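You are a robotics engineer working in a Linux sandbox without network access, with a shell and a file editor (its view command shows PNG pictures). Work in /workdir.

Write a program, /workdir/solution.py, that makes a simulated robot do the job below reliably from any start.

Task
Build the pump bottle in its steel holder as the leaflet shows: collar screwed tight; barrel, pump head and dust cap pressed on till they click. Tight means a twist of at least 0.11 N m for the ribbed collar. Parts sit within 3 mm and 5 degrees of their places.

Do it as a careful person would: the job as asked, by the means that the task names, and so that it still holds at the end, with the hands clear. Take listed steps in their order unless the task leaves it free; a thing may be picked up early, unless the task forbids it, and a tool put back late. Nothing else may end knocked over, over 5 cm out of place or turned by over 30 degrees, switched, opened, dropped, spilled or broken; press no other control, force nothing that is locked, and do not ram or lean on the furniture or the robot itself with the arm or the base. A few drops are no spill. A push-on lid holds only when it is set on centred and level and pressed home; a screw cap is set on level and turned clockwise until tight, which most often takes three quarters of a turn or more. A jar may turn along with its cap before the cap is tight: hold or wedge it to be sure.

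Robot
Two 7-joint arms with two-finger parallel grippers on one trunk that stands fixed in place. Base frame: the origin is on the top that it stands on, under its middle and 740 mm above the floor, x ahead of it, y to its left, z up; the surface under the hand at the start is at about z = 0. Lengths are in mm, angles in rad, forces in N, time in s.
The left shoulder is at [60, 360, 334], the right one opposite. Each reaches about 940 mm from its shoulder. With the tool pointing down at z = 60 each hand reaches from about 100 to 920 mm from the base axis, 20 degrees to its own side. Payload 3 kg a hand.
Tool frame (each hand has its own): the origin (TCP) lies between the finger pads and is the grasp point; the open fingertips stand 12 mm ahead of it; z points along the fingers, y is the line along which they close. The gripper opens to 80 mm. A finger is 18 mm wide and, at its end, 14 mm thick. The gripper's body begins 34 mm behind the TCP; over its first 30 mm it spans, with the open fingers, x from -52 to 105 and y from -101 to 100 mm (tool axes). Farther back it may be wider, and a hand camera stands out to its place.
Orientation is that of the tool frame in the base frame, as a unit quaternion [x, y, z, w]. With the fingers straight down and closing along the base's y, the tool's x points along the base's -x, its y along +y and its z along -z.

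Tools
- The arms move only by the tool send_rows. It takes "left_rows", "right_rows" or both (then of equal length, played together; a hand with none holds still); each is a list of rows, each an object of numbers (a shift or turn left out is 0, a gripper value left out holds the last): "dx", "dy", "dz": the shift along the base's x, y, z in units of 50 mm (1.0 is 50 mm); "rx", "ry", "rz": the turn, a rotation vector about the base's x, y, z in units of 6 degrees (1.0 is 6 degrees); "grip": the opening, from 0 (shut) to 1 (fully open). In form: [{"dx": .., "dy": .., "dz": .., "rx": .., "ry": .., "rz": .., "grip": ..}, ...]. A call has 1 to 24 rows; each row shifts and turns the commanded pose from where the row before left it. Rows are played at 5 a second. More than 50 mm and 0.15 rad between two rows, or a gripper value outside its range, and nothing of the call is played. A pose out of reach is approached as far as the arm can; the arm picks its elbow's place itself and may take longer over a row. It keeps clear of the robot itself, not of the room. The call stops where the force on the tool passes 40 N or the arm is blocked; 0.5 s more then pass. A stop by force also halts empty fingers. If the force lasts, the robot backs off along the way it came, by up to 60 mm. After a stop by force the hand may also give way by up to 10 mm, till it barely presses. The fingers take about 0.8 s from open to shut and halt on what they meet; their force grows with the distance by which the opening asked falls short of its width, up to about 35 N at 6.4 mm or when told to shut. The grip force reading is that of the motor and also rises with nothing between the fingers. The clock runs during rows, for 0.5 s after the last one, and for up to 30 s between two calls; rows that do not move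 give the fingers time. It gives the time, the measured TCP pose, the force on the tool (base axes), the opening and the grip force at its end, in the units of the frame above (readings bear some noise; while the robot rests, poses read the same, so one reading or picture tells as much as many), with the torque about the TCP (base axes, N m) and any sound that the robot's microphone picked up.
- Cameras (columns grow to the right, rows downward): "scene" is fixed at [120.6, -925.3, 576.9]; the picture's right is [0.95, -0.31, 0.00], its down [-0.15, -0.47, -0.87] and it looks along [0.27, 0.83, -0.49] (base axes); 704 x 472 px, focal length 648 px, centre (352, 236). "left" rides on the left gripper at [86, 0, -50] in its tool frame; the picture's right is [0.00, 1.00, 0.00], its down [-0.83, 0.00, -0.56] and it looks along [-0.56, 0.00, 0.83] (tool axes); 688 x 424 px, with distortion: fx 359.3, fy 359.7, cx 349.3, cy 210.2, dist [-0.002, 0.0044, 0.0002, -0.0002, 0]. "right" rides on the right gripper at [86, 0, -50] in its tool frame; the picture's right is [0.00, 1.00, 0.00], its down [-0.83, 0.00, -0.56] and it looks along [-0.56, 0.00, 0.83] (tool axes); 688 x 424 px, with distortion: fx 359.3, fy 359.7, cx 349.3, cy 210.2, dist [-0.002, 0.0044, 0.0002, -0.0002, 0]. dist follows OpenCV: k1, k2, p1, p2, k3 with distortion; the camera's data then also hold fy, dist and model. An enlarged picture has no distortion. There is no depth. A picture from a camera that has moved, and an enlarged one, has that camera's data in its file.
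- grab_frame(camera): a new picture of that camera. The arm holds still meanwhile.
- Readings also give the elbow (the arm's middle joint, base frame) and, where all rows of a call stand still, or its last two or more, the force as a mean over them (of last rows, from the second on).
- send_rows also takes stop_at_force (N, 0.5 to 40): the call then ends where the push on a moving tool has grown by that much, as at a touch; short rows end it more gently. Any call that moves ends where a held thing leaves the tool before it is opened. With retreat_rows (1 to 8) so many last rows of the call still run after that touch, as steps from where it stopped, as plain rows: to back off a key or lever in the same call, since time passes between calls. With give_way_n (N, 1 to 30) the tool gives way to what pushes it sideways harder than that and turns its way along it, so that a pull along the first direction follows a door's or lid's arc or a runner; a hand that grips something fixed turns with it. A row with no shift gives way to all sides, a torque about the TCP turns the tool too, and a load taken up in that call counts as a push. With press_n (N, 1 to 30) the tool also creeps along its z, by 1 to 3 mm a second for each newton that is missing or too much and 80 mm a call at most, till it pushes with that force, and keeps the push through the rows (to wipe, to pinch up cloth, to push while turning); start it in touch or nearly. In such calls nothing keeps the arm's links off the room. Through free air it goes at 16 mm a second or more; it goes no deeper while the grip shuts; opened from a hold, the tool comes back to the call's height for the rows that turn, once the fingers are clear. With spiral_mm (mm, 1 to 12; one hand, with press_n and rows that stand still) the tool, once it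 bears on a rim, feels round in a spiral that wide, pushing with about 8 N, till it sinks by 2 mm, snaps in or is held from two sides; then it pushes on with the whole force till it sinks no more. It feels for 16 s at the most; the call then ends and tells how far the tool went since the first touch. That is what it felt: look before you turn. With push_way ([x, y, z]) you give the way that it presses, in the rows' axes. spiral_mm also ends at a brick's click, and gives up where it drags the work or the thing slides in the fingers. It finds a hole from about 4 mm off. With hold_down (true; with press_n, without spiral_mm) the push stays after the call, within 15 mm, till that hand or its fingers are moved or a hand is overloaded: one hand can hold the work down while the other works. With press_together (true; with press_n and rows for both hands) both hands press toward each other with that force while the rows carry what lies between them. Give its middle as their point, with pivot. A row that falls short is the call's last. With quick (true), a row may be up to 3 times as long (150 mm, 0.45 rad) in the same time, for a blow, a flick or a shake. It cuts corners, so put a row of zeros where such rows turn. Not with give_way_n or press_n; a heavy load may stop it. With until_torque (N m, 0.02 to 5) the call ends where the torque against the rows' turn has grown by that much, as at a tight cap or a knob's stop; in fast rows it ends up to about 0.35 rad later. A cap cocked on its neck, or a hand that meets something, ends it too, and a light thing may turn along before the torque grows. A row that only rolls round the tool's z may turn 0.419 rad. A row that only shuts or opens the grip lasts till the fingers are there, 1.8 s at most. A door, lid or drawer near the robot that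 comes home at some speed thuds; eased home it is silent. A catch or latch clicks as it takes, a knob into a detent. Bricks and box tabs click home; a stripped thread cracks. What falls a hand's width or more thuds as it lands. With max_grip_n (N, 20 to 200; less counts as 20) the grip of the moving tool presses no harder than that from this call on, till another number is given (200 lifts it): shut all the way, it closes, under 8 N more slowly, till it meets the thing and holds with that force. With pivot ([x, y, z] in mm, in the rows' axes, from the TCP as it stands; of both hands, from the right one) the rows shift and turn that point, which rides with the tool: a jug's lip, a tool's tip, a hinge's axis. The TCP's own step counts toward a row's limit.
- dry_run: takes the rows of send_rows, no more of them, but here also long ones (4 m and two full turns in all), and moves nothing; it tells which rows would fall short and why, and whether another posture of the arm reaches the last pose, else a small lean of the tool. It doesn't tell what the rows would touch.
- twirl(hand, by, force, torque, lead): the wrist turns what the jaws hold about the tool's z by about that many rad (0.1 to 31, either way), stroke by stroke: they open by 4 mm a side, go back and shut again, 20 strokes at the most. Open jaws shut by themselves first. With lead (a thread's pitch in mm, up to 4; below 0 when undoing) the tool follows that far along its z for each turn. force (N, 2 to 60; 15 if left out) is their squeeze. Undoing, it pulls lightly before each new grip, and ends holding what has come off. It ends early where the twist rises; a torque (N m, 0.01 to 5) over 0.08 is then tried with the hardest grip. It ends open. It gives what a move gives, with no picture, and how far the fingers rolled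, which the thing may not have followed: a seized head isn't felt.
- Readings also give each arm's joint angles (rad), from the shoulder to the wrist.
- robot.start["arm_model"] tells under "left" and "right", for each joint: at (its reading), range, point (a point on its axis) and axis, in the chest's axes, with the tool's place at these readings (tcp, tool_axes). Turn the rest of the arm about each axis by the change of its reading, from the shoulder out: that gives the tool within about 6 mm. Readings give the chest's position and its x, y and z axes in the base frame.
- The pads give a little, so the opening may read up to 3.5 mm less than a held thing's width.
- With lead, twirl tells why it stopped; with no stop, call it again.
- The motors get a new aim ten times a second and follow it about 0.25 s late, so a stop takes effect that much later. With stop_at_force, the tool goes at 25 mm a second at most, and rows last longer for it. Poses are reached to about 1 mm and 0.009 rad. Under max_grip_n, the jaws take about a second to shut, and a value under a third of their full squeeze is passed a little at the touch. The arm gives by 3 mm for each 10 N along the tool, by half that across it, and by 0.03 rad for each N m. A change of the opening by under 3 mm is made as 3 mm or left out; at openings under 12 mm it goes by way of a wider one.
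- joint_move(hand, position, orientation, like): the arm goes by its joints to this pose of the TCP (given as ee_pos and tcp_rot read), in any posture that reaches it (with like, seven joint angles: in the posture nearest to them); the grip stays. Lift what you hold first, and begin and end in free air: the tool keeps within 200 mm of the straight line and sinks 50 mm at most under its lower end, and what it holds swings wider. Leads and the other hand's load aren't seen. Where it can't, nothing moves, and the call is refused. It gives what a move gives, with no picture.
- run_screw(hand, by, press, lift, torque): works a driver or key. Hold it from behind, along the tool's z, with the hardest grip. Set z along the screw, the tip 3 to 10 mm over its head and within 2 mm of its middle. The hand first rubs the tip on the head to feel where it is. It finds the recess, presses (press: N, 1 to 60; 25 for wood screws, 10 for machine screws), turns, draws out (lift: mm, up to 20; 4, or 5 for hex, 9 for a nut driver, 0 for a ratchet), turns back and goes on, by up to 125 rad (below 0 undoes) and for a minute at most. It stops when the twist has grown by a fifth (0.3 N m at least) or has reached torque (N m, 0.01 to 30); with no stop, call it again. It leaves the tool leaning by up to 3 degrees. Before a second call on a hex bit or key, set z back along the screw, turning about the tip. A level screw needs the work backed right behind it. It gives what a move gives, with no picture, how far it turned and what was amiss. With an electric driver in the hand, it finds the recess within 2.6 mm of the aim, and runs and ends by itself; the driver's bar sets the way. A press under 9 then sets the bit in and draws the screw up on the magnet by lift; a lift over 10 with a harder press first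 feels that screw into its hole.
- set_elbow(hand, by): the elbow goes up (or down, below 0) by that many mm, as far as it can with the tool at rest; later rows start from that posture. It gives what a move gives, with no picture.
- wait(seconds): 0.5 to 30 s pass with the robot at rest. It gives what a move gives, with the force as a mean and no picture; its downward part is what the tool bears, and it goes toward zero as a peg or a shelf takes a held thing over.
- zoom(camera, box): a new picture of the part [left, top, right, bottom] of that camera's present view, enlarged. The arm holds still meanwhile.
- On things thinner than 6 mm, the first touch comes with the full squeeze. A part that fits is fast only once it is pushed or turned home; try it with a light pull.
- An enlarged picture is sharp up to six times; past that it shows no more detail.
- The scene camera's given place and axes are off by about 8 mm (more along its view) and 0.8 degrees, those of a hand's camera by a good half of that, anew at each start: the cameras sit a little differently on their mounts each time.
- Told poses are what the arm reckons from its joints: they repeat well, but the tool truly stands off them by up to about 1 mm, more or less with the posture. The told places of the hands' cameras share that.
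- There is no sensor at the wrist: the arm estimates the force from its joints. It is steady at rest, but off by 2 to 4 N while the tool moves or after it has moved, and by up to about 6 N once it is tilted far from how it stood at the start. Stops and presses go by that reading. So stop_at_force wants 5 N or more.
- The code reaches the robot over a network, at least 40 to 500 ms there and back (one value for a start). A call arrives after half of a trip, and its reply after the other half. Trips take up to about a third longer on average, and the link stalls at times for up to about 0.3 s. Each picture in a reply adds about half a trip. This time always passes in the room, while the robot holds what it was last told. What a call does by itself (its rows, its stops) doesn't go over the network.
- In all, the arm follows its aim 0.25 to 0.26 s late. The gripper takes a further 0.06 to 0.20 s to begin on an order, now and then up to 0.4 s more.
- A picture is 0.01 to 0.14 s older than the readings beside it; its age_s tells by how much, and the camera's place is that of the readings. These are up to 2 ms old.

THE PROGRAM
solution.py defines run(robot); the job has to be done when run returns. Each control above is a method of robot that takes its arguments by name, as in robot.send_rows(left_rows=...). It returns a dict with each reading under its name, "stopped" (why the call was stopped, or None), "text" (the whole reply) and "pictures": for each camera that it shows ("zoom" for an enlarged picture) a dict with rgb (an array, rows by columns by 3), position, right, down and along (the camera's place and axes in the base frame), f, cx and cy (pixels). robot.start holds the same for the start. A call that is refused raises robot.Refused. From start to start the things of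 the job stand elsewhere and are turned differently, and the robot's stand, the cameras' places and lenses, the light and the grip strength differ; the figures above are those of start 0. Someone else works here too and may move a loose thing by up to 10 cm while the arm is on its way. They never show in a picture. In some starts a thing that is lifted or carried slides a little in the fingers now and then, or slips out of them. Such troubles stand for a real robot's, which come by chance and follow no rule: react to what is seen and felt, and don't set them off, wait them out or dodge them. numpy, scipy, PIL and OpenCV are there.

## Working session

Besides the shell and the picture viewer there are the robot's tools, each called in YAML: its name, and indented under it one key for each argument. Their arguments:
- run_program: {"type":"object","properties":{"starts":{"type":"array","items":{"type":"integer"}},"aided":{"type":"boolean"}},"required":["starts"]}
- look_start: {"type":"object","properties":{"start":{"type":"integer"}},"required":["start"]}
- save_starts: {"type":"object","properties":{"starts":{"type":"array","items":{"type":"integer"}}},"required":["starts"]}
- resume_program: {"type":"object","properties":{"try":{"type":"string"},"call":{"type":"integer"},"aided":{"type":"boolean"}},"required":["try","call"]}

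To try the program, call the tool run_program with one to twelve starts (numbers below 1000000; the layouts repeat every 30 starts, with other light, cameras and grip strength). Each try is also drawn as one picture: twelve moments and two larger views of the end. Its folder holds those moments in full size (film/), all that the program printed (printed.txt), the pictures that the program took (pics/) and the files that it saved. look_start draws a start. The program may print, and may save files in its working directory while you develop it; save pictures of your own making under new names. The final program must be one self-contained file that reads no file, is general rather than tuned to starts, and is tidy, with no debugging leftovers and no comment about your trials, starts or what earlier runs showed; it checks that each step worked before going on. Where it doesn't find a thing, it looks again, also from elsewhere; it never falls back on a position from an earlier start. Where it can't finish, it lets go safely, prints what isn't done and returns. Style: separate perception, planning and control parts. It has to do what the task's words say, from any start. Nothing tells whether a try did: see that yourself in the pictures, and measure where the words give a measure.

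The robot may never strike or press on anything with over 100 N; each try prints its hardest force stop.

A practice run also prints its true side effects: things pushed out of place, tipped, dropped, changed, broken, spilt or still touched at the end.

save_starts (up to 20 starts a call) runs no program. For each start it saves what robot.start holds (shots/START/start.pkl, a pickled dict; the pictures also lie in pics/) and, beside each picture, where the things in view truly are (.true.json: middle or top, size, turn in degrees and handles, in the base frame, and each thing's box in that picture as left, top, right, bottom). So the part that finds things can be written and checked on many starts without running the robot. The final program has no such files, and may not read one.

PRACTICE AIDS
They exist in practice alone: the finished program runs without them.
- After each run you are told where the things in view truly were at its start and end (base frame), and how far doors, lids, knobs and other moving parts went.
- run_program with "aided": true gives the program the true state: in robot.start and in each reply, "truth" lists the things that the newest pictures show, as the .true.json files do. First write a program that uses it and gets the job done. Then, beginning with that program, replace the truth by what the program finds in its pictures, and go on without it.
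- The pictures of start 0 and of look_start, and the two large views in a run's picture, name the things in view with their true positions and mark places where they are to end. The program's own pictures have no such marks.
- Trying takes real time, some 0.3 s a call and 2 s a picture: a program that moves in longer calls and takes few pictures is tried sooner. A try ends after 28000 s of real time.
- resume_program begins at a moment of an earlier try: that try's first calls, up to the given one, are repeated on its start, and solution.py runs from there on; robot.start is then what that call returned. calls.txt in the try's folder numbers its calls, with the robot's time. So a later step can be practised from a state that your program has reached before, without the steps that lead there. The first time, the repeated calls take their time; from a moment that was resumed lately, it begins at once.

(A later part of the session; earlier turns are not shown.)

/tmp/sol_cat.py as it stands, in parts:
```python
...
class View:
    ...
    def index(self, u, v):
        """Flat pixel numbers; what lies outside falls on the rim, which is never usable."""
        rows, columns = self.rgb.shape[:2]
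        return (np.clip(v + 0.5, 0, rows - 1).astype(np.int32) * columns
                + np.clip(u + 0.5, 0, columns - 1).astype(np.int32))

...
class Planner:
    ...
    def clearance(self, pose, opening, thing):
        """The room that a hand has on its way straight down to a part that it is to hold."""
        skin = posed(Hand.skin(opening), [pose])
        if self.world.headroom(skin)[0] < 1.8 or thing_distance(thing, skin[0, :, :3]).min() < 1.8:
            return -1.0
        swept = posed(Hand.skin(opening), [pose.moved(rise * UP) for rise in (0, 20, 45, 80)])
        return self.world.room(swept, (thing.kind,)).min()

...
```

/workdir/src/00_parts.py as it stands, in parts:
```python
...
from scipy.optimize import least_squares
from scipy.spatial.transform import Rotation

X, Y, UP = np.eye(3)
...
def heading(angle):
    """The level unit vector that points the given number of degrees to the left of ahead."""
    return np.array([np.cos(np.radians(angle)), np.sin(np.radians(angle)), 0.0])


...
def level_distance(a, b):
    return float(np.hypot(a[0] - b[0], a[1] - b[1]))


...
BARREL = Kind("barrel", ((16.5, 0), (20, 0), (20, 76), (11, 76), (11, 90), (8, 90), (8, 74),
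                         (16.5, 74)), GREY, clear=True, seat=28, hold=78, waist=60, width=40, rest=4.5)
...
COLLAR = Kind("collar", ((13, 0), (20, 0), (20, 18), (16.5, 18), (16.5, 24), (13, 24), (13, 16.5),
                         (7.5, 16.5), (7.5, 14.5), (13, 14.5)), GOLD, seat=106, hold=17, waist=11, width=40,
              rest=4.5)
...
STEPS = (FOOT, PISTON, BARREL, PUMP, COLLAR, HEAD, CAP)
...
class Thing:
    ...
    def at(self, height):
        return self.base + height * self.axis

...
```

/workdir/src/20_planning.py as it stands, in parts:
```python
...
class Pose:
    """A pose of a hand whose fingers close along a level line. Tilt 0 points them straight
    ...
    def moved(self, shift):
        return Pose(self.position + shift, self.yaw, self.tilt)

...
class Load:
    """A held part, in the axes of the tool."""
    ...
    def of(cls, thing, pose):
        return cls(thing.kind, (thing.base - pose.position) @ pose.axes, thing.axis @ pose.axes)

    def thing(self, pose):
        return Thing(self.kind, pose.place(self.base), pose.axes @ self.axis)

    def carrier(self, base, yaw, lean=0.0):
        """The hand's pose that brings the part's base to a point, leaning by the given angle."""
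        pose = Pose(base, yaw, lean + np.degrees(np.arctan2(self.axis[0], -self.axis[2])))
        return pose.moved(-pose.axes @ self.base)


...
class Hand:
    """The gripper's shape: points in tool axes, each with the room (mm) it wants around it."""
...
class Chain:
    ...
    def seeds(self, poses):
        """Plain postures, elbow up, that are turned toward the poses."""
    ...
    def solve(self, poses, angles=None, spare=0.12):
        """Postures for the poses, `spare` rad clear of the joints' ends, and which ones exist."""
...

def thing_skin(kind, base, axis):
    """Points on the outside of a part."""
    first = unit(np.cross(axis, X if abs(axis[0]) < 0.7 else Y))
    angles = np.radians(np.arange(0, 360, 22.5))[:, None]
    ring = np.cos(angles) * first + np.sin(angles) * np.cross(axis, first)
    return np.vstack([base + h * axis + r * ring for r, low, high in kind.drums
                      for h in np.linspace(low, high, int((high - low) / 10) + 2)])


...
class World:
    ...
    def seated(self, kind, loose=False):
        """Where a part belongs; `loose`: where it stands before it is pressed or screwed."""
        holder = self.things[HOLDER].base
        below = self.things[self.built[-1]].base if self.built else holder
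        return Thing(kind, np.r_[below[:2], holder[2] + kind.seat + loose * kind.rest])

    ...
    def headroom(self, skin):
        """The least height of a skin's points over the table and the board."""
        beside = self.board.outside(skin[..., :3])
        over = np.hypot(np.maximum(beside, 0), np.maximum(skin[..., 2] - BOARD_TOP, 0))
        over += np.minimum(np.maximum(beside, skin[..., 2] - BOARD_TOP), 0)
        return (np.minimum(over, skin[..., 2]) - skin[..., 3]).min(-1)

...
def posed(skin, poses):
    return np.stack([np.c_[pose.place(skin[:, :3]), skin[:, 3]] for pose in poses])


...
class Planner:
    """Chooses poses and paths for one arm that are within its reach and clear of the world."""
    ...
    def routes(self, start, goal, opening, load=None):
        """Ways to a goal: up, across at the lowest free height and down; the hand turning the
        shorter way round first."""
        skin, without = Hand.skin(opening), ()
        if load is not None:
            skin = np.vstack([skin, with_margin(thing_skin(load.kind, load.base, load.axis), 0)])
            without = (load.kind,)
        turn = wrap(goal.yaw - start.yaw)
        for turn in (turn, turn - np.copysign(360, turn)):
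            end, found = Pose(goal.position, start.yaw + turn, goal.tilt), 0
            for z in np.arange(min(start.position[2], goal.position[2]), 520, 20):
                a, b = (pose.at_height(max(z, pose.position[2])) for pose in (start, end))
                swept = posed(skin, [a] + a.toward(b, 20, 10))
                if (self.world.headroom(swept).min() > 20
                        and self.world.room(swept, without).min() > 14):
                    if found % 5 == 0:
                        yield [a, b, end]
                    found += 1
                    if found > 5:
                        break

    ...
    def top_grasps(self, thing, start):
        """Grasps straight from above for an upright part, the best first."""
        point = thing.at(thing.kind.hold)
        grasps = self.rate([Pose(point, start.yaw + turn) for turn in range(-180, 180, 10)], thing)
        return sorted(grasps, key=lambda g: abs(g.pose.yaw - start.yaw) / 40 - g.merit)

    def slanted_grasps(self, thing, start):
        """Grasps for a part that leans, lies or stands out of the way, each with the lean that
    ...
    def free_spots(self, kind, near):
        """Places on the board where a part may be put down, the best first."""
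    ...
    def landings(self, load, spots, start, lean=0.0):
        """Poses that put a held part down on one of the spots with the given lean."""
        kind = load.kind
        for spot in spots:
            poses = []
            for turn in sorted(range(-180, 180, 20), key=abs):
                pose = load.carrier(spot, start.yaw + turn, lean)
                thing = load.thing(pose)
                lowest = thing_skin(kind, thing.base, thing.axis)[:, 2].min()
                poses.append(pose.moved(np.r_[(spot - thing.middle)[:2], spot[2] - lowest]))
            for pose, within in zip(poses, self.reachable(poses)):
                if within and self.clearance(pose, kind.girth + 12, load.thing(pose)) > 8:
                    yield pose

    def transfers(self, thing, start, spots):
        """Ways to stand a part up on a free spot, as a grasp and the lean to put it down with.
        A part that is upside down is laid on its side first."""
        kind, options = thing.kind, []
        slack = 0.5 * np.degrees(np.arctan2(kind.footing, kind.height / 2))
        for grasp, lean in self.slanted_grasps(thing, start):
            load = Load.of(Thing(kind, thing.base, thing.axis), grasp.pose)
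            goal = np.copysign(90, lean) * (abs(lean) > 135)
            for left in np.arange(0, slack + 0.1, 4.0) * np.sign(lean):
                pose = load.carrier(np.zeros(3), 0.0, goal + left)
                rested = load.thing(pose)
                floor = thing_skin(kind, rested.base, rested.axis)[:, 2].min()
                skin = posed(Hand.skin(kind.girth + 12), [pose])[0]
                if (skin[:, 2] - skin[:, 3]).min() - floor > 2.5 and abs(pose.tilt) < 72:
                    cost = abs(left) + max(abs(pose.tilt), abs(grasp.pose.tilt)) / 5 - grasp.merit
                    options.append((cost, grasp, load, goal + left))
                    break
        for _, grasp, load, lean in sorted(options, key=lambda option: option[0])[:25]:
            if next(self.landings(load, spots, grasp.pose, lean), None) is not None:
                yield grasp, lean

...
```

```bash
cd /workdir/runs; for r in 014 015 016 017 018 019; do echo == $r; grep -v "^ *\[(" ${r}_start22/printed.txt | sed "s/\['stops so far[^]]*\]//" | cut -c1-190 | head -34; done
```

```text
== 014
start 128.4 [ 246.8 -120.6  135.2] F [1.0, 1.0, 7.0] T [-0.04, 0.19, 0.17] op 38.8 31.1 None 
    start [('holder', [247.0, -120.0, 18.0], -90.0, 0, [9.0, 27.0]), ('foot', [247.0, -121.0, 33.0], 114.0, 0, [19.0, 48.0]), ('pump', [247.0, -121.0, 130.0], -103.0, 0, [107.0, 153.0]), ('b
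turn0 129.7 [ 247.1 -120.3  134.9] F [-1.3, -0.2, 7.4] T [0.05, -0.09, 0.13] op 38.8 30.8 None 
clock: 129.7 | left_ee_pos: [247.1, -120.3, 134.9] | left_tcp_rot: [0.609, 0.793, -0.001, 0.001] | left_force: [-1.3, -0.2, 7.4] | left_torque: [0.05, -0.09, 0.13] | left_opening: 38.8 | lef
turn1 131.1 [ 247.1 -120.3  134.7] F [0.7, -0.8, 6.8] T [-0.12, -0.16, 0.06] op 38.8 30.8 None 
 [0.333, 0.356, 0.838, 2.328, -0.461, 0.62, -0.309]
turn2 132.4 [ 247.4 -120.4  134.3] F [-1.5, -0.1, 7.7] T [-0.15, -0.1, 0.15] op 38.8 30.7 None 
 [0.246, 0.398, 0.923, 2.321, -0.543, 0.642, -0.771]
turn3 133.7 [ 247.1 -120.9  134. ] F [-1.0, 0.1, 6.8] T [-0.11, -0.13, -0.03] op 38.8 31.2 None 
 [0.164, 0.456, 1.007, 2.309, -0.635, 0.681, -1.237]
turn4 135.0 [ 247.2 -119.9  134.2] F [-1.1, 0.8, 1.1] T [-0.33, -0.11, 0.18] op 39.1 30.9 stopped in row 2 (left hand): the torque grew by the amount asked; the commanded pose is now the mea
 [0.141, 0.464, 1.026, 2.314, -0.656, 0.681, -1.347]
== 015
start 128.4 [ 246.8 -120.6  135.2] F [1.0, 1.0, 7.0] T [-0.04, 0.19, 0.17] op 38.8 31.1 None 
    start [('holder', 18.0, -90.0, 0, [9.0, 27.0]), ('foot', 33.0, 114.0, 0, [19.0, 48.0]), ('barrel', 82.0, -44.0, 0, [37.0, 127.0]), ('collar', 131.0, 122.0, 0, [119.0, 143.0])]
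twirl0 136.3 [ 247.5 -120.3  131.2] F [-1.3, 1.4, 0.6] T [-0.45, -0.15, 0.09] op 59.8 0.0 None 

twirl1 145.2 [ 247.2 -119.3  130.8] F [-1.2, 0.5, -0.3] T [-0.08, -0.16, 0.01] op 60.2 0.0 None 

twirl2 168.4 [ 246.8 -119.2  130.4] F [-2.0, -0.6, -0.2] T [0.14, -0.18, -0.02] op 59.8 0.1 None 

twirl3 191.8 [ 246.2 -119.1  129.8] F [-1.4, -0.9, 0.1] T [0.2, -0.1, 0.03] op 60.9 0.1 None 

twirl4 215.8 [ 246.  -118.8  129.6] F [-2.2, 0.2, -0.4] T [-0.06, -0.21, 0.12] op 60.9 0.0 None 

twirl5 239.9 [ 245.5 -118.9  129.2] F [0.1, 1.3, -0.2] T [-0.21, 0.12, 0.19] op 60.9 0.0 None 

twirl6 264.2 [ 245.3 -119.3  129.6] F [-2.0, -0.5, 0.1] T [0.2, -0.23, 0.09] op 61.2 0.1 None 

== 016
watch 130.0 [ 394.1 -373.2  257.7] F [0.6, 0.9, 0.5] T [0.01, 0.03, 0.07] op 79.9 0.1 None 
    start rel 166.0 [('holder', 18.0, -90.0, 0, [9.0, 27.0]), ('foot', 33.0, 114.0, 0, [19.0, 48.0]), ('barrel', 82.0, -44.0, 0, [37.0, 127.0]), ('collar', 131.0, 122.0, 0, [119.0, 143.0])]
press 132.1 [ 248.  -122.4  134. ] F [-0.1, 2.9, 27.8] T [-0.24, 0.0, 0.06] op 38.8 30.6 None 
turn0 133.8 [ 247.7 -122.9  133.7] F [-1.5, 2.7, 27.5] T [0.07, -0.09, 0.12] op 38.8 30.4 None 
     rel 138.0 [('holder', 18.0, -90.0, 0, [9.0, 27.0]), ('foot', 33.0, 114.0, 1, [18.0, 48.0]), ('barrel', 81.0, -45.0, 1, [36.0, 127.0]), ('collar', 131.0, 93.0, 1, [118.0, 143.0])]
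turn1 135.9 [ 247.7 -122.1  133.3] F [-0.8, 1.6, 25.1] T [-0.32, -0.1, 0.14] op 38.8 30.6 None 
     rel 108.0 [('holder', 18.0, -90.0, 0, [9.0, 27.0]), ('foot', 33.0, 113.0, 0, [18.0, 48.0]), ('barrel', 81.0, -45.0, 1, [36.0, 127.0]), ('collar', 131.0, 63.0, 1, [118.0, 143.0])]
turn2 137.9 [ 247.7 -122.1  132.9] F [-2.0, 1.2, 26.9] T [-0.05, 0.0, -0.08] op 38.8 30.7 None 
     rel 79.0 [('holder', 18.0, -90.0, 0, [9.0, 27.0]), ('foot', 33.0, 113.0, 0, [18.0, 48.0]), ('barrel', 81.0, -46.0, 1, [36.0, 127.0]), ('collar', 130.0, 33.0, 1, [118.0, 143.0])]
turn3 139.8 [ 247.7 -122.4  132.5] F [-1.8, 3.1, 27.6] T [0.16, 0.17, 0.11] op 38.8 30.4 None 
     rel 49.0 [('holder', 18.0, -90.0, 0, [9.0, 27.0]), ('foot', 33.0, 112.0, 0, [18.0, 48.0]), ('barrel', 81.0, -46.0, 1, [36.0, 127.0]), ('collar', 130.0, 3.0, 1, [118.0, 142.0])]
turn4 141.7 [ 247.5 -122.5  132.2] F [-1.7, 2.2, 26.7] T [-0.09, 0.05, 0.0] op 38.8 31.0 None 
     rel 19.0 [('holder', 18.0, -90.0, 0, [9.0, 27.0]), ('foot', 33.0, 112.0, 0, [18.0, 48.0]), ('barrel', 81.0, -46.0, 1, [36.0, 127.0]), ('collar', 130.0, -27.0, 1, [118.0, 142.0])]
turn5 143.6 [ 247.4 -122.4  131.8] F [1.1, 1.2, 28.2] T [0.05, 0.26, 0.1] op 38.8 31.2 None 
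     rel 350.0 [('holder', 18.0, -90.0, 0, [9.0, 27.0]), ('foot', 33.0, 112.0, 0, [18.0, 48.0]), ('barrel', 81.0, -47.0, 0, [36.0, 127.0]), ('collar', 129.0, -57.0, 0, [117.0, 142.0])]
turn6 145.6 [ 246.9 -122.5  131.6] F [-2.2, -0.3, 28.2] T [-0.03, -0.02, 0.03] op 38.8 31.6 None 
     rel 320.0 [('holder', 18.0, -90.0, 0, [9.0, 27.0]), ('foot', 33.0, 111.0, 0, [18.0, 48.0]), ('barrel', 81.0, -47.0, 1, [36.0, 127.0]), ('collar', 129.0, -87.0, 1, [117.0, 142.0])]
    open rel 320.0 [('holder', 18.0, -90.0, 0, [9.0, 27.0]), ('foot', 34.0, 112.0, 0, [19.0, 48.0]), ('barrel', 82.0, -47.0, 0, [37.0, 127.0]), ('collar', 130.0, -87.0, 0, [118.0, 142.0])]
back 151.1 [ 246.5 -120.   120.9] F [-1.2, -0.5, 0.5] T [-0.14, -0.03, 0.09] op 59.8 0.2 None 
[0.81, 0.284, 0.374, 2.344, -0.201, 0.543, 1.805]
press 154.7 [ 248.9 -122.7  119.4] F [-2.7, 5.7, 25.9] T [-0.16, -0.02, -0.05] op 40.1 30.7 None 
turn0 156.4 [ 247.8 -122.3  118.3] F [-3.9, 2.5, 27.1] T [0.01, 0.13, 0.1] op 39.8 30.4 None 
     rel 300.0 [('holder', 18.0, -90.0, 0, [9.0, 27.0]), ('foot', 33.0, 98.0, 0, [18.0, 48.0]), ('barrel', 81.0, -61.0, 1, [36.0, 127.0]), ('collar', 129.0, -121.0, 0, [117.0, 141.0])]
turn1 158.3 [ 247.9 -122.9  118.4] F [-3.9, 4.8, 27.9] T [0.01, 0.17, 0.3] op 39.8 30.3 None 
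     rel 296.0 [('holder', 18.0, -90.0, 0, [9.0, 27.0]), ('foot', 33.0, 71.0, 1, [18.0, 48.0]), ('barrel', 81.0, -87.0, 1, [36.0, 127.0]), ('collar', 129.0, -151.0, 1, [117.0, 142.0])]
turn2 160.3 [ 247.6 -122.7  118.4] F [-5.2, 3.7, 28.2] T [0.12, 0.09, 0.2] op 39.8 30.6 None 
     rel 294.0 [('holder', 18.0, -90.0, 0, [9.0, 27.0]), ('foot', 33.0, 42.0, 1, [18.0, 48.0]), ('barrel', 81.0, -116.0, 1, [36.0, 127.0]), ('collar', 129.0, 178.0, 1, [117.0, 142.0])]
turn3 162.2 [ 247.7 -122.2  118.1] F [-1.7, 0.7, 26.9] T [0.15, 0.24, 0.11] op 39.8 30.5 None 
     rel 291.0 [('holder', 18.0, -90.0, 0, [9.0, 27.0]), ('foot', 33.0, 16.0, 1, [18.0, 48.0]), ('barrel', 81.0, -142.0, 1, [36.0, 127.0]), ('collar', 129.0, 149.0, 1, [117.0, 141.0])]
turn4 164.1 [ 247.3 -122.6  118.1] F [-1.3, 2.7, 28.3] T [0.01, 0.28, 0.09] op 39.8 31.0 None 
     rel 289.0 [('holder', 18.0, -90.0, 0, [9.0, 27.0]), ('foot', 33.0, -12.0, 1, [18.0, 48.0]), ('barrel', 81.0, -171.0, 1, [36.0, 127.0]), ('collar', 129.0, 118.0, 1, [117.0, 142.0])]
turn5 166.0 [ 247.5 -122.4  118. ] F [-1.8, 3.0, 26.8] T [0.11, 0.14, 0.03] op 39.8 30.3 None 
     rel 285.0 [('holder', 18.0, -90.0, 0, [9.0, 27.0]), ('foot', 33.0, -39.0, 1, [18.0, 48.0]), ('barrel', 81.0, 163.0, 1, [36.0, 127.0]), ('collar', 129.0, 88.0, 1, [117.0, 141.0])]
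turn6 168.0 [ 247.2 -122.2  118. ] F [-3.4, 2.2, 29.0] T [0.12, 0.19, 0.17] op 39.4 29.2 None 
== 017
    start rel 166.0 [('holder', 18.0, -90.0, 0, [9.0, 27.0]), ('barrel', 82.0, -44.0, 0, [37.0, 127.0]), ('collar', 131.0, 122.0, 0, [119.0, 143.0])]
press 133.3 [ 248.1 -122.5  134.1] F [-2.1, 2.5, 27.9] T [-0.07, -0.12, 0.25] op 38.8 30.7 None 
turn0 135.0 [ 247.9 -123.   133.7] F [-1.0, 1.9, 28.6] T [0.07, 0.0, -0.01] op 38.8 30.5 None 
     rel 137.0 [('holder', 18.0, -90.0, 0, [9.0, 27.0]), ('barrel', 81.0, -44.0, 1, [36.0, 127.0]), ('collar', 131.0, 93.0, 1, [118.0, 143.0])]
turn1 136.9 [ 247.6 -122.8  133.5] F [-1.5, 0.5, 27.9] T [0.06, -0.03, 0.1] op 38.8 30.8 None 
     rel 108.0 [('holder', 18.0, -90.0, 0, [9.0, 27.0]), ('barrel', 81.0, -45.0, 1, [36.0, 127.0]), ('collar', 131.0, 63.0, 1, [118.0, 143.0])]
turn2 138.8 [ 248.  -122.5  133. ] F [-1.9, 3.8, 30.0] T [-0.12, -0.04, 0.05] op 38.8 31.3 None 
     rel 78.0 [('holder', 18.0, -90.0, 0, [9.0, 27.0]), ('barrel', 81.0, -45.0, 1, [36.0, 127.0]), ('collar', 130.0, 33.0, 1, [118.0, 143.0])]
turn3 140.8 [ 247.5 -122.2  132.6] F [-0.5, 3.1, 29.8] T [0.16, 0.14, 0.01] op 38.8 31.4 None 
     rel 49.0 [('holder', 18.0, -90.0, 0, [9.0, 27.0]), ('barrel', 81.0, -46.0, 1, [36.0, 127.0]), ('collar', 130.0, 3.0, 0, [118.0, 142.0])]
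turn4 142.7 [ 247.5 -122.3  132.2] F [-0.5, 0.4, 28.1] T [0.03, -0.03, -0.01] op 38.8 30.8 None 
     rel 19.0 [('holder', 18.0, -90.0, 0, [9.0, 27.0]), ('barrel', 81.0, -46.0, 1, [36.0, 127.0]), ('collar', 130.0, -27.0, 1, [117.0, 142.0])]
turn5 144.6 [ 246.9 -122.5  132. ] F [-1.3, 1.2, 28.9] T [-0.09, 0.1, 0.15] op 38.8 30.7 None 
     rel 349.0 [('holder', 18.0, -90.0, 0, [9.0, 27.0]), ('barrel', 81.0, -46.0, 1, [36.0, 127.0]), ('collar', 130.0, -57.0, 1, [117.0, 142.0])]
turn6 146.6 [ 246.9 -122.4  131.7] F [-1.3, 0.6, 26.4] T [0.05, 0.08, 0.16] op 38.8 30.3 None 
     rel 320.0 [('holder', 18.0, -90.0, 0, [9.0, 27.0]), ('barrel', 81.0, -47.0, 1, [36.0, 127.0]), ('collar', 129.0, -87.0, 1, [117.0, 142.0])]
relief 148.5 [ 246.5 -120.7  132.1] F [1.6, -2.0, 5.7] T [-0.12, 0.32, 0.3] op 38.8 30.4 None 
open 150.5 [ 246.4 -120.5  132.4] F [0.7, -0.1, -1.7] T [0.01, 0.13, 0.25] op 59.8 0.0 None 
    open rel 319.0 [('holder', 18.0, -90.0, 0, [9.0, 27.0]), ('barrel', 82.0, -46.0, 0, [37.0, 127.0]), ('collar', 130.0, -87.0, 0, [118.0, 142.0])]
back 153.8 [ 247.3 -119.8  130. ] F [-1.8, 2.0, -0.1] T [-0.3, -0.14, -0.01] op 59.8 0.2 None 
[0.771, 0.265, 0.41, 2.346, -0.195, 0.56, 1.796]
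back 154.7 [ 246.5 -120.1  134.6] F [-1.1, 0.5, -0.8] T [-0.34, -0.08, -0.05] op 59.8 0.1 None 
press 158.4 [ 248.1 -123.2  131.8] F [-2.3, 3.0, 26.5] T [-0.24, 0.0, 0.24] op 39.4 31.5 None 
turn0 160.1 [ 248.2 -123.3  131.3] F [-1.9, 2.3, 28.1] T [0.08, -0.02, 0.21] op 39.4 31.0 None 
     rel 289.0 [('holder', 18.0, -90.0, 0, [9.0, 27.0]), ('barrel', 81.0, -46.0, 1, [36.0, 127.0]), ('collar', 129.0, -117.0, 1, [116.0, 142.0])]
turn1 162.0 [ 248.1 -122.8  128.5] F [-1.8, 4.1, 26.5] T [0.11, -0.12, 0.12] op 40.1 31.3 None 
     rel 261.0 [('holder', 18.0, -90.0, 0, [9.0, 27.0]), ('barrel', 81.0, -47.0, 1, [36.0, 127.0]), ('collar', 129.0, -146.0, 1, [116.0, 141.0])]
turn2 163.9 [ 247.7 -123.   128.1] F [-1.5, 3.2, 27.5] T [-0.17, 0.08, -0.07] op 40.1 30.8 None 
     rel 231.0 [('holder', 18.0, -90.0, 0, [9.0, 27.0]), ('barrel', 81.0, -47.0, 1, [36.0, 127.0]), ('collar', 129.0, -176.0, 1, [116.0, 141.0])]
turn3 165.8 [ 246.9 -123.4  127.9] F [-1.2, 2.8, 28.5] T [-0.18, 0.29, 0.06] op 40.1 30.6 None 
     rel 201.0 [('holder', 18.0, -90.0, 0, [9.0, 27.0]), ('barrel', 81.0, -47.0, 1, [36.0, 127.0]), ('collar', 128.0, 154.0, 1, [116.0, 141.0])]
turn4 167.8 [ 247.2 -123.   127.5] F [-2.1, 0.0, 28.4] T [-0.15, 0.25, 0.27] op 40.1 30.5 None 
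     rel 172.0 [('holder', 18.0, -90.0, 0, [9.0, 27.0]), ('barrel', 81.0, -48.0, 1, [36.0, 127.0]), ('collar', 128.0, 124.0, 1, [116.0, 141.0])]
turn5 169.7 [ 247.5 -122.6  127.1] F [-0.6, 2.9, 26.8] T [0.03, 0.01, 0.16] op 40.1 30.4 None 
== 018
jm 221.2 [ 293.5 -167.   221.1] F [4.6, -3.4, 1.0] T [0.12, -0.15, 0.24] op 79.9 0.1 None 
[-0.393, 0.18, 0.471, 2.581, 0.862, 1.738, 0.356]
STOP stopped in row 4 (right hand): the arm was blocked (hand on something outside); the commanded pose is now the measured one
pre 227.9 [ 293.3 -167.8   76.3] F [5.0, 0.7, 2.4] T [-0.12, -0.18, 0.47] op 63.9 0.0 stopped in row 4 (right hand): the arm was blocked (hand on something outside); the commanded pose is no
at 231.0 [ 251.  -124.7   68.8] F [5.3, -1.7, 3.1] T [-0.11, -0.31, 0.26] op 63.9 0.1 None ['the right wrist leant on something, up to 5 N: ', 'stops so far: 2, the hardest at 57 N']
     rel 346.0 [('barrel', [248.0, -121.0, 82.0], 107.0, 0), ('collar', [248.0, -121.0, 127.0], 93.0, 0)]
held 233.1 [ 251.1 -124.9   69. ] F [5.0, -1.5, 3.6] T [-0.15, -0.33, 0.24] op 38.8 30.9 None 
     rel 346.0 [('barrel', [248.0, -121.0, 82.0], 107.0, 0), ('collar', [248.0, -121.0, 127.0], 93.0, 0)]
above 239.2 [ 247.9 -121.4  170.1] F [-1.8, -0.4, 2.1] T [-0.06, -0.15, 0.24] op 59.8 0.0 None 
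at 241.3 [ 248.  -121.2  133.6] F [-1.7, 0.6, 1.0] T [-0.01, -0.2, 0.01] op 59.8 0.0 None 
Traceback (most recent call last):
  File "solution.py", line 79, in run
    r.pic('scene','both'); sidepic(r,'bothz',A+[30,-30,130],110)
                           ~~~~~~~^^^^^^^^^^^^^^^^^^^^^^^^^^^^^^
  File "solution.py", line 62, in sidepic
    u=proj(r.r.start['pictures']['scene'],c); r.pic('scene',name,[u[0]-half,u[1]-half*.67,u[0]+half,u[1]+half*.67])
           ~~~~~~~~~~~~~~~~~~~~~^^^^^^^^^
KeyError: 'scene'
== 019
grip 242.9 [ 247.6 -121.3  133.6] F [-1.0, 2.0, 0.7] T [-0.2, -0.18, 0.08] op 39.4 30.8 None 
   H 244.6 [ 251.4 -124.7   69. ] F [4.4, -3.4, 3.6] T [-0.12, -0.29, 0.01] op 38.8 31.0 None 
('rel', 346.0, 107.0, 93.0, [115.0, 139.0])
0 S [-0.03, -0.13, 0.23] [-0.3, 1.4, 0.3] H [-0.18, -0.31, 0.03] [5.1, -2.1, 4.0] None None 134.0 ('rel', 346.0, 106.0, 92.0, [115.0, 139.0])
1 S [-0.14, -0.13, 0.35] [-1.3, 0.9, 0.6] H [-0.18, -0.3, 0.01] [5.0, -2.1, 3.9] None None 132.6 ('rel', 346.0, 104.0, 90.0, [115.0, 139.0])
2 S [-0.11, 0.03, 0.54] [-1.2, 0.1, 0.1] H [-0.21, -0.3, -0.03] [4.8, -2.1, 4.0] None None 131.0 ('rel', 346.0, 104.0, 90.0, [115.0, 139.0])
3 S [-0.06, 0.03, 0.39] [-0.8, 0.8, 0.4] H [-0.18, -0.32, 0.06] [5.0, -1.9, 4.0] None None 129.4 ('rel', 346.0, 104.0, 90.0, [115.0, 139.0])
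4 S [-0.08, -0.09, 0.15] [-2.1, -0.1, -0.1] H [-0.28, -0.38, 0.03] [5.2, -1.6, 5.1] None None 127.6 ('rel', 345.0, 105.0, 90.0, [115.0, 139.0])
5 S [0.0, -0.22, 0.19] [-2.2, -0.1, -0.8] H [-0.3, -0.41, 0.04] [4.7, -2.0, 5.3] None None 126.4 ('rel', 345.0, 105.0, 90.0, [115.0, 139.0])
6 S [-0.16, -0.31, 0.33] [-1.4, -0.5, 0.8] H [-0.32, -0.42, -0.13] [4.4, -1.7, 5.5] None None 125.1 ('rel', 346.0, 104.0, 90.0, [115.0, 139.0])
7 S [-0.24, -0.31, 0.55] [-2.2, -0.1, 0.9] H [-0.26, -0.4, -0.23] [4.5, -1.8, 5.3] None None 123.9 ('rel', 346.0, 104.0, 90.0, [115.0, 139.0])
8 S [-0.28, -0.21, 0.71] [-1.4, -0.8, 1.4] H [-0.23, -0.35, -0.25] [4.3, -1.3, 4.6] None None 122.4 ('rel', 346.0, 103.0, 89.0, [115.0, 139.0])
9 S [-0.14, -0.11, 0.72] [-1.8, 0.2, -0.3] H [-0.24, -0.31, -0.31] [5.1, -1.8, 4.3] None None 121.1 ('rel', 346.0, 102.0, 88.0, [115.0, 139.0])
10 S [-0.03, -0.11, 0.79] [-1.6, -0.5, -0.5] H [-0.23, -0.31, -0.36] [5.0, -2.2, 4.4] None None 119.3 ('rel', 346.0, 101.0, 87.0, [115.0, 139.0])
11 S [-0.19, -0.08, 0.71] [-3.1, -1.0, -0.8] H [-0.18, -0.23, -0.43] [6.3, -2.1, 3.8] None None 117.7 ('rel', 345.0, 101.0, 86.0, [115.0, 140.0])
12 S [-0.12, -0.2, 0.73] [-2.9, -0.6, -0.5] H [-0.2, -0.25, -0.4] [6.1, -2.3, 3.8] None None 116.8 ('rel', 345.0, 101.0, 86.0, [115.0, 140.0])
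13 S [-0.02, -0.16, 0.53] [-3.1, -1.2, -0.1] H [-0.15, -0.19, -0.25] [7.8, -1.8, 3.1] None None 114.8 ('rel', 346.0, 101.0, 87.0, [115.0, 140.0])
14 S [0.01, -0.15, 0.69] [-2.4, -1.4, 0.2] H [-0.14, -0.17, -0.21] [7.3, -1.9, 3.0] None None 113.3 ('rel', 346.0, 101.0, 87.0, [115.0, 140.0])
15 S [0.06, -0.06, 0.51] [-2.5, -1.9, -0.1] H [-0.16, -0.12, -0.1] [7.8, -1.3, 2.6] None None 111.6 ('rel', 346.0, 101.0, 87.0, [115.0, 140.0])
16 S [0.16, 0.03, 0.61] [-3.4, -3.5, -0.4] H [-0.18, 0.0, -0.22] [7.6, -1.2, 2.2] None None 110.2 ('rel', 346.0, 101.0, 87.0, [115.0, 140.0])
17 S [0.08, -0.06, 0.29] [-1.5, -2.4, 0.4] H [-0.14, -0.04, -0.16] [6.9, -1.7, 2.1] None None 108.6 ('rel', 346.0, 101.0, 87.0, [115.0, 140.0])
18 S [0.12, -0.02, 0.31] [-2.5, -2.9, 0.8] H [-0.19, 0.02, -0.15] [7.6, -1.1, 2.3] None None 107.2 ('rel', 346.0, 101.0, 87.0, [115.0, 140.0])
19 S [-0.14, 0.08, 0.22] [-1.3, -1.0, 0.6] H [-0.15, 0.01, -0.09] [7.3, -1.6, 1.9] None None 105.6 ('rel', 346.0, 101.0, 87.0, [115.0, 140.0])
20 S [-0.2, 0.02, 0.26] [-2.5, -1.6, 0.9] H [-0.19, 0.06, -0.08] [7.9, -1.1, 2.1] None None 104.1 ('rel', 346.0, 101.0, 87.0, [115.0, 140.0])
21 S [-0.13, 0.08, 0.12] [-2.3, -0.4, 0.8] H [-0.14, -0.05, -0.04] [7.9, -2.8, 2.2] None None 102.3 ('rel', 346.0, 101.0, 87.0, [115.0, 140.0])
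22 S [-0.08, -0.1, 0.24] [-2.7, -0.2, -1.0] H [-0.23, -0.05, 0.0] [6.5, -2.9, 3.2] None None 100.6 ('rel', 346.0, 101.0, 87.0, [115.0, 140.0])
23 S [-0.04, 0.0, 0.36] [-3.6, -2.0, 0.0] H [-0.07, 0.01, -0.11] [7.0, -1.4, 2.2] None None 99.7 ('rel', 346.0, 101.0, 87.0, [115.0, 140.0])
24 S [-0.08, 0.0, 0.58] [-2.6, 0.4, 1.2] H [0.0, 0.04, -0.03] [7.2, -1.4, 1.4] None None 98.0 ('rel', 346.0, 101.0, 87.0, [115.0, 139.0])
25 S [-0.07, -0.15, 0.55] [-3.6, -1.0, 1.6] H [-0.1, 0.0, -0.25] [6.3, -1.2, 3.7] None None 96.6 ('rel', 345.0, 101.0, 86.0, [115.0, 139.0])
26 S [-0.09, -0.16, 0.69] [-4.1, -2.3, 0.7] H [-0.18, -0.05, -0.58] [6.0, -2.5, 3.4] None None 95.7 ('rel', 346.0, 100.0, 86.0, [115.0, 140.0])
27 S [-0.18, -0.17, 0.7] [-4.0, -1.6, 1.3] H [-0.2, -0.08, -0.52] [5.9, -2.4, 3.7] None None 94.1 ('rel', 346.0, 100.0, 86.0, [115.0, 140.0])
28 S [0.0, -0.09, 0.61] [-4.5, -3.4, 0.1] H [-0.27, -0.15, -0.52] [5.8, -2.2, 4.4] None None 92.4 ('rel', 346.0, 100.0, 86.0, [115.0, 140.0])
29 S [0.08, -0.15, 0.59] [-3.0, -0.8, 0.6] H [-0.11, -0.07, -0.4] [5.2, -3.4, 2.9] None None 90.8 ('rel', 346.0, 100.0, 86.0, [115.0, 139.0])
30 S [0.05, 0.08, 0.5] [-1.9, -1.2, 1.2] H [-0.16, -0.03, -0.43] [5.7, -3.1, 3.2] None None 89.5 ('rel', 346.0, 100.0, 86.0, [115.0, 140.0])
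```

```bash
cd /workdir; python - <<'E'
p='/workdir/src/20_planning.py'; s=open(p).read()
i=s.index("    def transfers(")
s=s[:i]+'''    def transfers(self, thing, start, spots, righting=True):
        """Ways to bring a part to a free spot, as a grasp and the lean to put it down with.
        With `righting` it is stood up; one that is upside down is laid on its side first."""
        kind, options = thing.kind, []
        slack = 0.5 * np.degrees(np.arctan2(kind.footing, kind.height / 2))
        for grasp, lean in self.slanted_grasps(thing, start):
            load = Load.of(thing, grasp.pose)
            goal = np.copysign(90, lean) * (abs(lean) > 135) if righting else lean
            for left in np.arange(0, slack + 0.1, 4.0) * np.sign(lean):
                pose = load.carrier(np.zeros(3), 0.0, goal + left)
                floor = thing_skin(load.thing(pose))[:, 2].min()
                skin = posed(Hand.skin(kind.girth + 12), [pose])[0]
                if (skin[:, 2] - skin[:, 3]).min() - floor > 2.5 and abs(pose.tilt) < 66:
                    cost = abs(left) + max(abs(pose.tilt), abs(grasp.pose.tilt)) / 5 - grasp.merit
                    options.append((cost, grasp, load, goal + left))
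                    break
        for _, grasp, load, lean in sorted(options, key=lambda option: option[0])[:12]:
            if next(self.landings(load, spots, grasp.pose, lean), None) is not None:
                yield grasp, lean

    def side_holds(self, opening):
        """Grasps round the barrel from the side: the room that each leaves, the way out from
        it, and the arm's postures in the grasp and at the far end of that way."""
        world, random, skin = self.world, np.random.default_rng(0), Hand.skin(opening)
        for yaw, (tilt, height) in product(range(-180, 180, 15), ((-70, 57), (88, 45))):
            pose = Pose(world.things[BARREL].at(height), yaw, tilt)
            pose = pose.moved(6 * heading(yaw) * np.sign(tilt))
            back = pose.moved(45 * heading(yaw) * np.sign(tilt) + 10 * UP)
            way = [pose, back, back.moved(110 * UP), back.moved(220 * UP)]
            swept = posed(skin, way)
            room = world.room(swept, world.built).min()
            if room < 4 or world.headroom(swept).min() < 2:
                continue
            angles = self.chain.seeds([pose] * 12)
            angles[1:, :6] += random.normal(size=(11, 6)) * (0.4, 0.4, 0.6, 0.3, 1.0, 0.5)
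            merit, postures = np.full(len(angles), min(room, 20.0)), []
            for step in way:
                angles, found = self.chain.solve([step] * len(angles), angles)
                found &= not postures or np.abs(angles - postures[-1]).max(1) < 0.7
                links, limits = self.chain.skin(angles), self.chain.limits
                spare = np.minimum(angles - limits[:, 0], limits[:, 1] - angles).min(1)
                gap = np.minimum(world.room(links), world.headroom(links) + 12)
                merit = np.minimum(merit, np.where(found, np.minimum(gap, 60 * spare), -1))
                postures.append(angles)
                if merit.max() < 2:
                    break
            else:
                k = merit.argmax()
                yield merit[k], way, postures[0][k], postures[-1][k]


@dataclass
class Tightening:
    """One arm holds the barrel, at the first pose of `way`; the other turns the collar from
    `grasp` clockwise, by up to `stroke` degrees at a time."""
    holder: str
    turner: str
    way: list
    posture: np.ndarray
    grasp: Pose
    stroke: float
    merit: float


def plan_tightening(planners):
    """The ways in which both arms can work at the bottle at once, the roomiest first."""
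    plans = []
    for holder, turner in (("right", "left"), ("left", "right")):
        steady, busy = planners[holder], planners[turner]
        point = busy.world.things[COLLAR].at(COLLAR.hold + 2)
        poses = [Pose(point, yaw) for yaw in range(-180, 180, 10)]
        angles, found = busy.chain.solve(poses)
        hands, arms = posed(Hand.skin(56.0), poses), busy.chain.skin(angles)
        found &= busy.world.room(hands, busy.world.built) > 5
        bodies = np.concatenate([hands[:, ::2], arms], 1)
        for room, way, posture, far_posture in steady.side_holds(64.0) if found.any() else ():
            hand, links = posed(Hand.skin(64.0), way[:1])[0], steady.chain.skin(posture[None])[0]
            gaps = cKDTree(hand[:, :3]).query(bodies[..., :3])[0] - 3
            for ball in links:
                gaps = np.minimum(gaps, np.linalg.norm(bodies[..., :3] - ball[:3], axis=-1) - ball[3] - 15)
            gaps = np.where(found, (gaps - bodies[..., 3]).min(1), -1)
            for steps in (3, 4):
                least = np.min([np.roll(gaps, k) for k in range(steps + 1)], 0)
                least[np.abs(angles[:, 6] - np.roll(angles[:, 6], steps)) > 2] = -1
                if least.max() > 3:
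                    merit = min(room, 2 * least.max()) + steps + 6 * (turner == "left")
                    plans.append(Tightening(holder, turner, way, far_posture, poses[least.argmax()],
                                            10.0 * steps, merit))
    return sorted(plans, key=lambda plan: -plan.merit)
'''
s=s.replace('''def thing_skin(kind, base, axis):
    """Points on the outside of a part."""
''','''def thing_skin(thing):
    """Points on the outside of a part."""
    kind, base, axis = thing.kind, thing.base, thing.axis
''').replace("thing_skin(load.kind, load.base, load.axis)","thing_skin(load)").replace("thing_skin(kind, thing.base, thing.axis)","thing_skin(thing)")
open(p,'w').write(s)
p='/workdir/src/00_parts.py'; s=open(p).read()
s=s.replace("from scipy.spatial.transform","from scipy.spatial import cKDTree\nfrom scipy.spatial.transform")
open(p,'w').write(s)
E
cat > /tmp/main.txt <<'E'
if __name__=='__main__':
  for s in map(int,sys.argv[1:] or range(30)):
    W,ch=world(s); pl=Planner(W,ch['left']); pr=Planner(W,ch['right']); o='%2d'%s; t0=time.time()
    for k in STEPS:
        for rep in range(3):
            if k not in W.things: break
            th=W.things[k]; st=Pose(th.base+120*UP,-60)
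            g=pl.top_grasps(th,st) if th.lean<8 else []
            if g: o+=' %s%d/%.0f'%(k.name[:2],len(g),g[0].merit); break
            sp=pl.free_spots(k,th.middle); opts=[]
            for right in (True,False):
                for n,p in(('L',pl),('R',pr)):
                    tr=next(p.transfers(th,st,sp,right),None)
                    if tr: opts.append((abs(tr[0].pose.tilt)/3-tr[0].merit,n,p,tr))
                if opts: break
            if not opts: o+=' %s NONE'%k.name[:2]; break
            _,n,p,tr=min(opts,key=lambda x:x[0]); ld=Load.of(th,tr[0].pose)
            l=next(p.landings(ld,sp,tr[0].pose,tr[1])); W.things[k]=ld.thing(l)
            o+=' [%s%d>%d l%d m%.0f]'%(n,tr[0].pose.tilt,l.tilt,tr[1],tr[0].merit)
        W.things[k]=W.seated(k); W.built.append(k)
        if k is COLLAR:
            P=plan_tightening({'left':pl,'right':pr}); o+=' H%d'%len(P)+str([(q.holder[0],int(q.way[0].yaw),q.way[0].tilt,int(q.grasp.yaw),int(q.merit)) for q in P[:1]]).replace(' ','')
    print(o,'%.0fs'%(time.time()-t0),flush=True)
E
cd dev; sed -i "/^if __name__/,\$d" t_plan.py; cat /tmp/main.txt >> t_plan.py; (OMP_NUM_THREADS=1 python t_plan.py $(seq 0 14) > /tmp/a.txt 2>&1 & OMP_NUM_THREADS=1 python t_plan.py $(seq 15 29) > /tmp/b.txt 2>&1; wait); cat /tmp/a.txt /tmp/b.txt
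```

```text
 0 fo36/26 pi28/26 ba NONE pu16/26 [R0>0 l0 m26] co36/26 H12[('r',105,-70,-60,19)] [R0>0 l0 m26] he36/26 [R0>0 l0 m26] ca36/26 11s
 1 fo1/26 pi35/26 [L35>-55 l0 m24] ba36/26 pu1/22 [R-30>-29 l0 m26] [R0>0 l0 m26] [R0>0 l0 m26] H2[('r',105,-70,-60,16)] he5/26 [R0>0 l0 m26] ca36/26 8s
 2 fo36/26 pi34/26 [L40>-50 l0 m26] ba36/26 pu34/26 co34/26 H10[('l',-120,-70,80,14)] he5/26 ca20/26 4s
 3 fo35/26 pi34/26 [L35>35 l-90 m26] [L20>20 l-89 m25] [L20>19 l-89 m25] pu36/26 co19/26 H6[('l',-120,-70,80,14)] [R0>0 l0 m26] he36/26 ca17/26 9s
 4 fo36/26 pi36/26 [L25>-57 l8 m22] ba36/26 pu18/26 co35/26 H11[('r',120,-70,-50,19)] he17/26 ca35/26 3s
 5 fo2/26 [L-20>-20 l0 m26] pi29/26 [L30>-56 l4 m18] ba35/26 pu35/26 [R0>0 l0 m26] [R0>0 l0 m26] [R0>0 l0 m26] H6[('r',120,-70,-40,20)] he3/26 ca17/26 10s
 6 [L-20>-20 l0 m26] fo35/26 pi1/26 [L30>-56 l4 m26] ba36/26 [R0>0 l0 m26] pu35/26 co34/26 H2[('r',135,-70,-30,19)] he36/26 ca15/26 5s
 7 fo6/7 pi36/26 ba36/26 pu35/26 [R0>0 l0 m26] co36/26 H8[('l',-120,-70,80,14)] he26/26 ca15/26 5s
 8 fo35/26 pi28/26 [L-30>60 l0 m26] ba36/26 pu36/26 co35/26 H14[('r',120,-70,-40,20)] he18/26 ca26/26 4s
missing piston
 9 fo36/26 [R-20>62 l-8 m26] ba36/26 [L-10>-10 l0 m26] pu36/26 [R0>0 l0 m26] co36/26 H8[('l',-120,-70,80,14)] he36/26 ca17/26 5s
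10 fo33/26 [R0>0 l0 m26] pi17/26 [L0>0 l90 m26] [L30>-56 l4 m24] ba36/26 pu1/24 co34/26 H4[('l',-120,-70,80,14)] he17/26 ca16/26 5s
11 fo36/26 [R0>0 l0 m26] pi2/26 [L25>-57 l8 m24] [L5>-3 l0 m26] ba36/26 pu33/26 [R0>0 l0 m26] co36/26 H0[] he5/26 [R0>0 l0 m26] ca36/26 7s
12 fo16/26 pi36/26 [L-25>65 l0 m26] ba36/26 [R0>0 l0 m26] pu36/26 [R0>0 l0 m26] co36/26 H2[('r',105,-70,-60,16)] he24/26 [R0>0 l0 m26] ca36/26 6s
13 fo36/26 pi36/26 [L45>-45 l0 m26] ba36/26 [R0>0 l0 m26] pu36/26 [R0>0 l0 m26] co36/26 H0[] he34/26 [R10>10 l0 m26] ca35/26 7s
missing bottle foot
14 pi1/19 [L-10>-10 l90 m26] [L30>-56 l4 m24] ba35/26 pu34/26 co34/26 H3[('r',150,-70,-20,16)] he34/26 [L-20>-20 l0 m26] ca2/24 5s
15 fo34/26 pi36/26 [R-40>50 l0 m18] ba36/26 pu15/26 [R0>0 l0 m26] co35/26 H8[('r',105,-70,-60,19)] [R0>0 l0 m26] he35/26 [R0>0 l0 m26] ca35/26 8s
16 fo23/26 [R-20>-20 l0 m26] pi1/26 [L25>-57 l8 m26] [L5>-3 l0 m26] ba36/26 [R-10>-10 l0 m26] pu2/26 co12/26 H0[] he5/26 ca34/26 6s
17 fo36/26 pi19/26 [L35>-55 l0 m26] ba36/26 pu18/26 co2/26 H0[] he5/26 ca27/26 3s
18 fo26/26 pi34/26 [L45>-45 l0 m7] ba36/26 pu36/26 co35/26 H11[('r',105,-70,-60,19)] he7/26 [R0>0 l0 m26] ca35/26 5s
19 fo36/26 pi36/26 [L35>-55 l0 m26] ba36/26 pu36/26 co17/26 H14[('r',120,-70,-40,20)] he36/26 ca35/26 3s
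20 fo2/26 pi35/26 [L45>-45 l0 m26] ba36/26 [R0>0 l0 m26] pu36/26 co34/26 H2[('r',120,-70,-40,17)] he26/26 [R0>0 l0 m26] ca35/26 5s
21 fo2/20 pi34/26 [L35>-55 l0 m26] ba36/26 pu14/25 co34/26 H10[('l',-90,-70,110,14)] he17/26 ca16/26 3s
22 fo22/26 [R0>0 l0 m26] pi36/26 ba36/26 pu14/25 [R10>10 l0 m26] co36/26 H6[('l',-90,-70,110,14)] he20/26 ca34/26 6s
23 fo2/26 pi36/26 [L0>0 l90 m26] [L30>-56 l4 m26] ba36/26 [R0>0 l0 m26] pu35/26 co34/26 H2[('r',120,-70,-40,17)] he36/26 ca7/26 5s
24 fo36/26 pi6/25 [L45>-45 l0 m26] ba36/26 pu18/26 co34/26 H14[('r',120,-70,-40,20)] he36/26 ca35/26 4s
25 fo36/26 pi36/26 [R-20>62 l-8 m22] [L5>-3 l0 m26] ba36/26 pu1/26 co19/26 H0[] [R0>0 l0 m26] he36/26 [R0>0 l0 m26] ca36/26 6s
26 fo2/19 [R0>0 l0 m26] pi17/26 [L40>-50 l0 m26] ba36/26 [R-10>-10 l0 m26] pu36/26 co11/25 H6[('l',-90,-70,110,14)] he5/26 [L-30>-29 l0 m26] [L-10>-10 l0 m26] [L-10>-10 l0 m26] 9s
27 fo35/26 pi36/26 [R-25>65 l0 m26] ba36/26 pu1/9 [R0>0 l0 m26] co35/26 H4[('r',90,-70,-70,20)] he15/26 [R0>0 l0 m26] ca36/26 6s
28 fo36/26 pi30/26 [R-40>50 l0 m21] ba36/26 pu36/26 co34/26 H9[('r',135,-70,-40,15)] he7/26 ca35/26 3s
29 fo35/26 pi34/26 [L-15>-15 l90 m24] [L30>-55 l4 m26] ba36/26 pu1/26 co17/26 H4[('l',-120,-70,80,14)] he36/26 [R0>0 l0 m26] ca36/26 6s
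```

```bash
cd /workdir/dev; cat > /tmp/d.py <<'E'
import sys; sys.path.insert(0,'/workdir/dev')
from t_plan import *
for s,k in((1,FOOT),(1,PUMP),(2,HEAD),(20,FOOT),(17,COLLAR)):
    W,ch=world(s); pl=Planner(W,ch['left']); th=W.things[k]
    P=[Pose(th.at(k.hold),y) for y in range(-180,180,30)]
    a,f=ch['left'].solve(P); L=ch['left'].skin(a)
    print(s,k.name,th.base,round(level_distance(th.base,ch['left'].shoulder)),f*1,W.room(L).round(),np.array([pl.clearance(p,k.girth+14,th) for p in P]).round())
print({k.name:k.drums for k in STEPS})
for s in(16,13,17):
    W,ch=world(s)
    for k in STEPS[:5]: W.things[k]=W.seated(k); W.built.append(k)
    print(s,W.things[HOLDER].base)
    for h in('right','left'):
        p=Planner(W,ch[h]); print(h,[(int(m),int(w[0].yaw),w[0].tilt) for m,w,a,b in p.side_holds(64.)], ch[h].solve([Pose(W.things[COLLAR].at(19),y) for y in range(-180,180,30)])[1]*1)
E
python /tmp/d.py
```

```text
1 foot [ 236. -135.    9.] 526 [1 1 1 1 1 1 1 1 1 1 1 1] [-24. -24. -24. -24. -24. -24. -24. -24. -38. -24. -24. -24.] [20. 19. 23. 15. 15. 28. 20. 19. 23. 15. 15. 28.]
1 pump [ 238. -305.    9.] 689 [1 1 1 1 1 1 1 1 1 1 1 1] [-1. -1. -1. -1. -1. -1. -1. -1. 50. -1. -1. -1.] [ 17.  28.   5. -12.  -9.  -1. -10. -11.   8.  -7.  -7.   4.]
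2 head [ 500. -245.    9.] 748 [1 1 1 1 1 1 1 1 1 1 1 1] [77. 77. 77. 77. 77. 77. 77. 77. 80. 52. 77. 77.] [-24. -21. -30. -33. -30.  -4.  14.  -4. -30. -33. -30. -21.]
20 foot [ 254. -101.    9.] 500 [1 1 1 1 1 1 1 1 1 1 1 1] [-14. -14. -14. -14. -14. -14. -14. -14. -21. -13. -14. -14.] [22. 31. 40. 18. 15. 22. 22. 31. 41. 18. 15. 22.]
17 collar [ 234. -289.    9.] 672 [1 1 1 1 1 1 1 1 1 1 1 1] [-3. -3. -3. -3. -3. -3. -3. -3. 57. -3. -3. -3.] [ 14.  16.  14. -12.  -5.  -5.  -5.  -9.  14.  -3.  -4.   1.]
{'foot': [(20, 0, 18.5), (16.3, 18.5, 24.5), (2.5, 24.5, 29)], 'piston': [(15.8, 0, 14.5)], 'barrel': [(20, 0, 76), (11, 76, 90)], 'pump': [(7.65, 0, 20), (12, 20, 22.5), (6.5, 22.5, 34), (2.5, 34, 46)], 'collar': [(20, 0, 18), (16.5, 18, 24)], 'head': [(12, 0, 26)], 'cap': [(20, 0, 36)]}
16 [ 180. -223.    9.]
right [(17, -150, -70), (20, -135, -70), (20, -120, -70), (20, -105, -70), (9, 60, 88), (5, 150, -70)] [0 0 0 0 0 0 0 0 0 0 0 0]
left [(17, -150, -70), (20, -135, -70), (20, -120, -70), (9, 60, 88)] [1 1 1 1 1 1 1 1 1 1 1 1]
13 [ 282. -297.    9.]
right [(15, -150, -70), (18, -135, -70), (14, -120, -70), (12, -105, -70), (9, -90, -70), (9, 60, 88), (9, 75, 88), (9, 90, 88), (16, 120, -70), (20, 135, -70), (15, 150, -70)] [0 0 0 0 0 0 0 0 0 0 0 0]
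left [(15, -150, -70), (20, -135, -70), (20, -120, -70), (20, -105, -70), (9, 60, 88), (9, 75, 88)] [1 1 1 1 1 1 1 1 1 1 1 1]
17 [ 230. -189.    9.]
right [(13, -150, -70), (20, -135, -70), (20, -120, -70), (20, -105, -70), (9, 45, 88), (9, 60, 88), (9, 75, 88)] [0 0 0 0 0 0 0 0 0 0 0 0]
left [(13, -150, -70), (20, -135, -70), (20, -120, -70), (20, -105, -70), (9, 45, 88), (9, 60, 88), (9, 75, 88)] [1 1 1 1 1 1 1 1 1 1 1 1]
```

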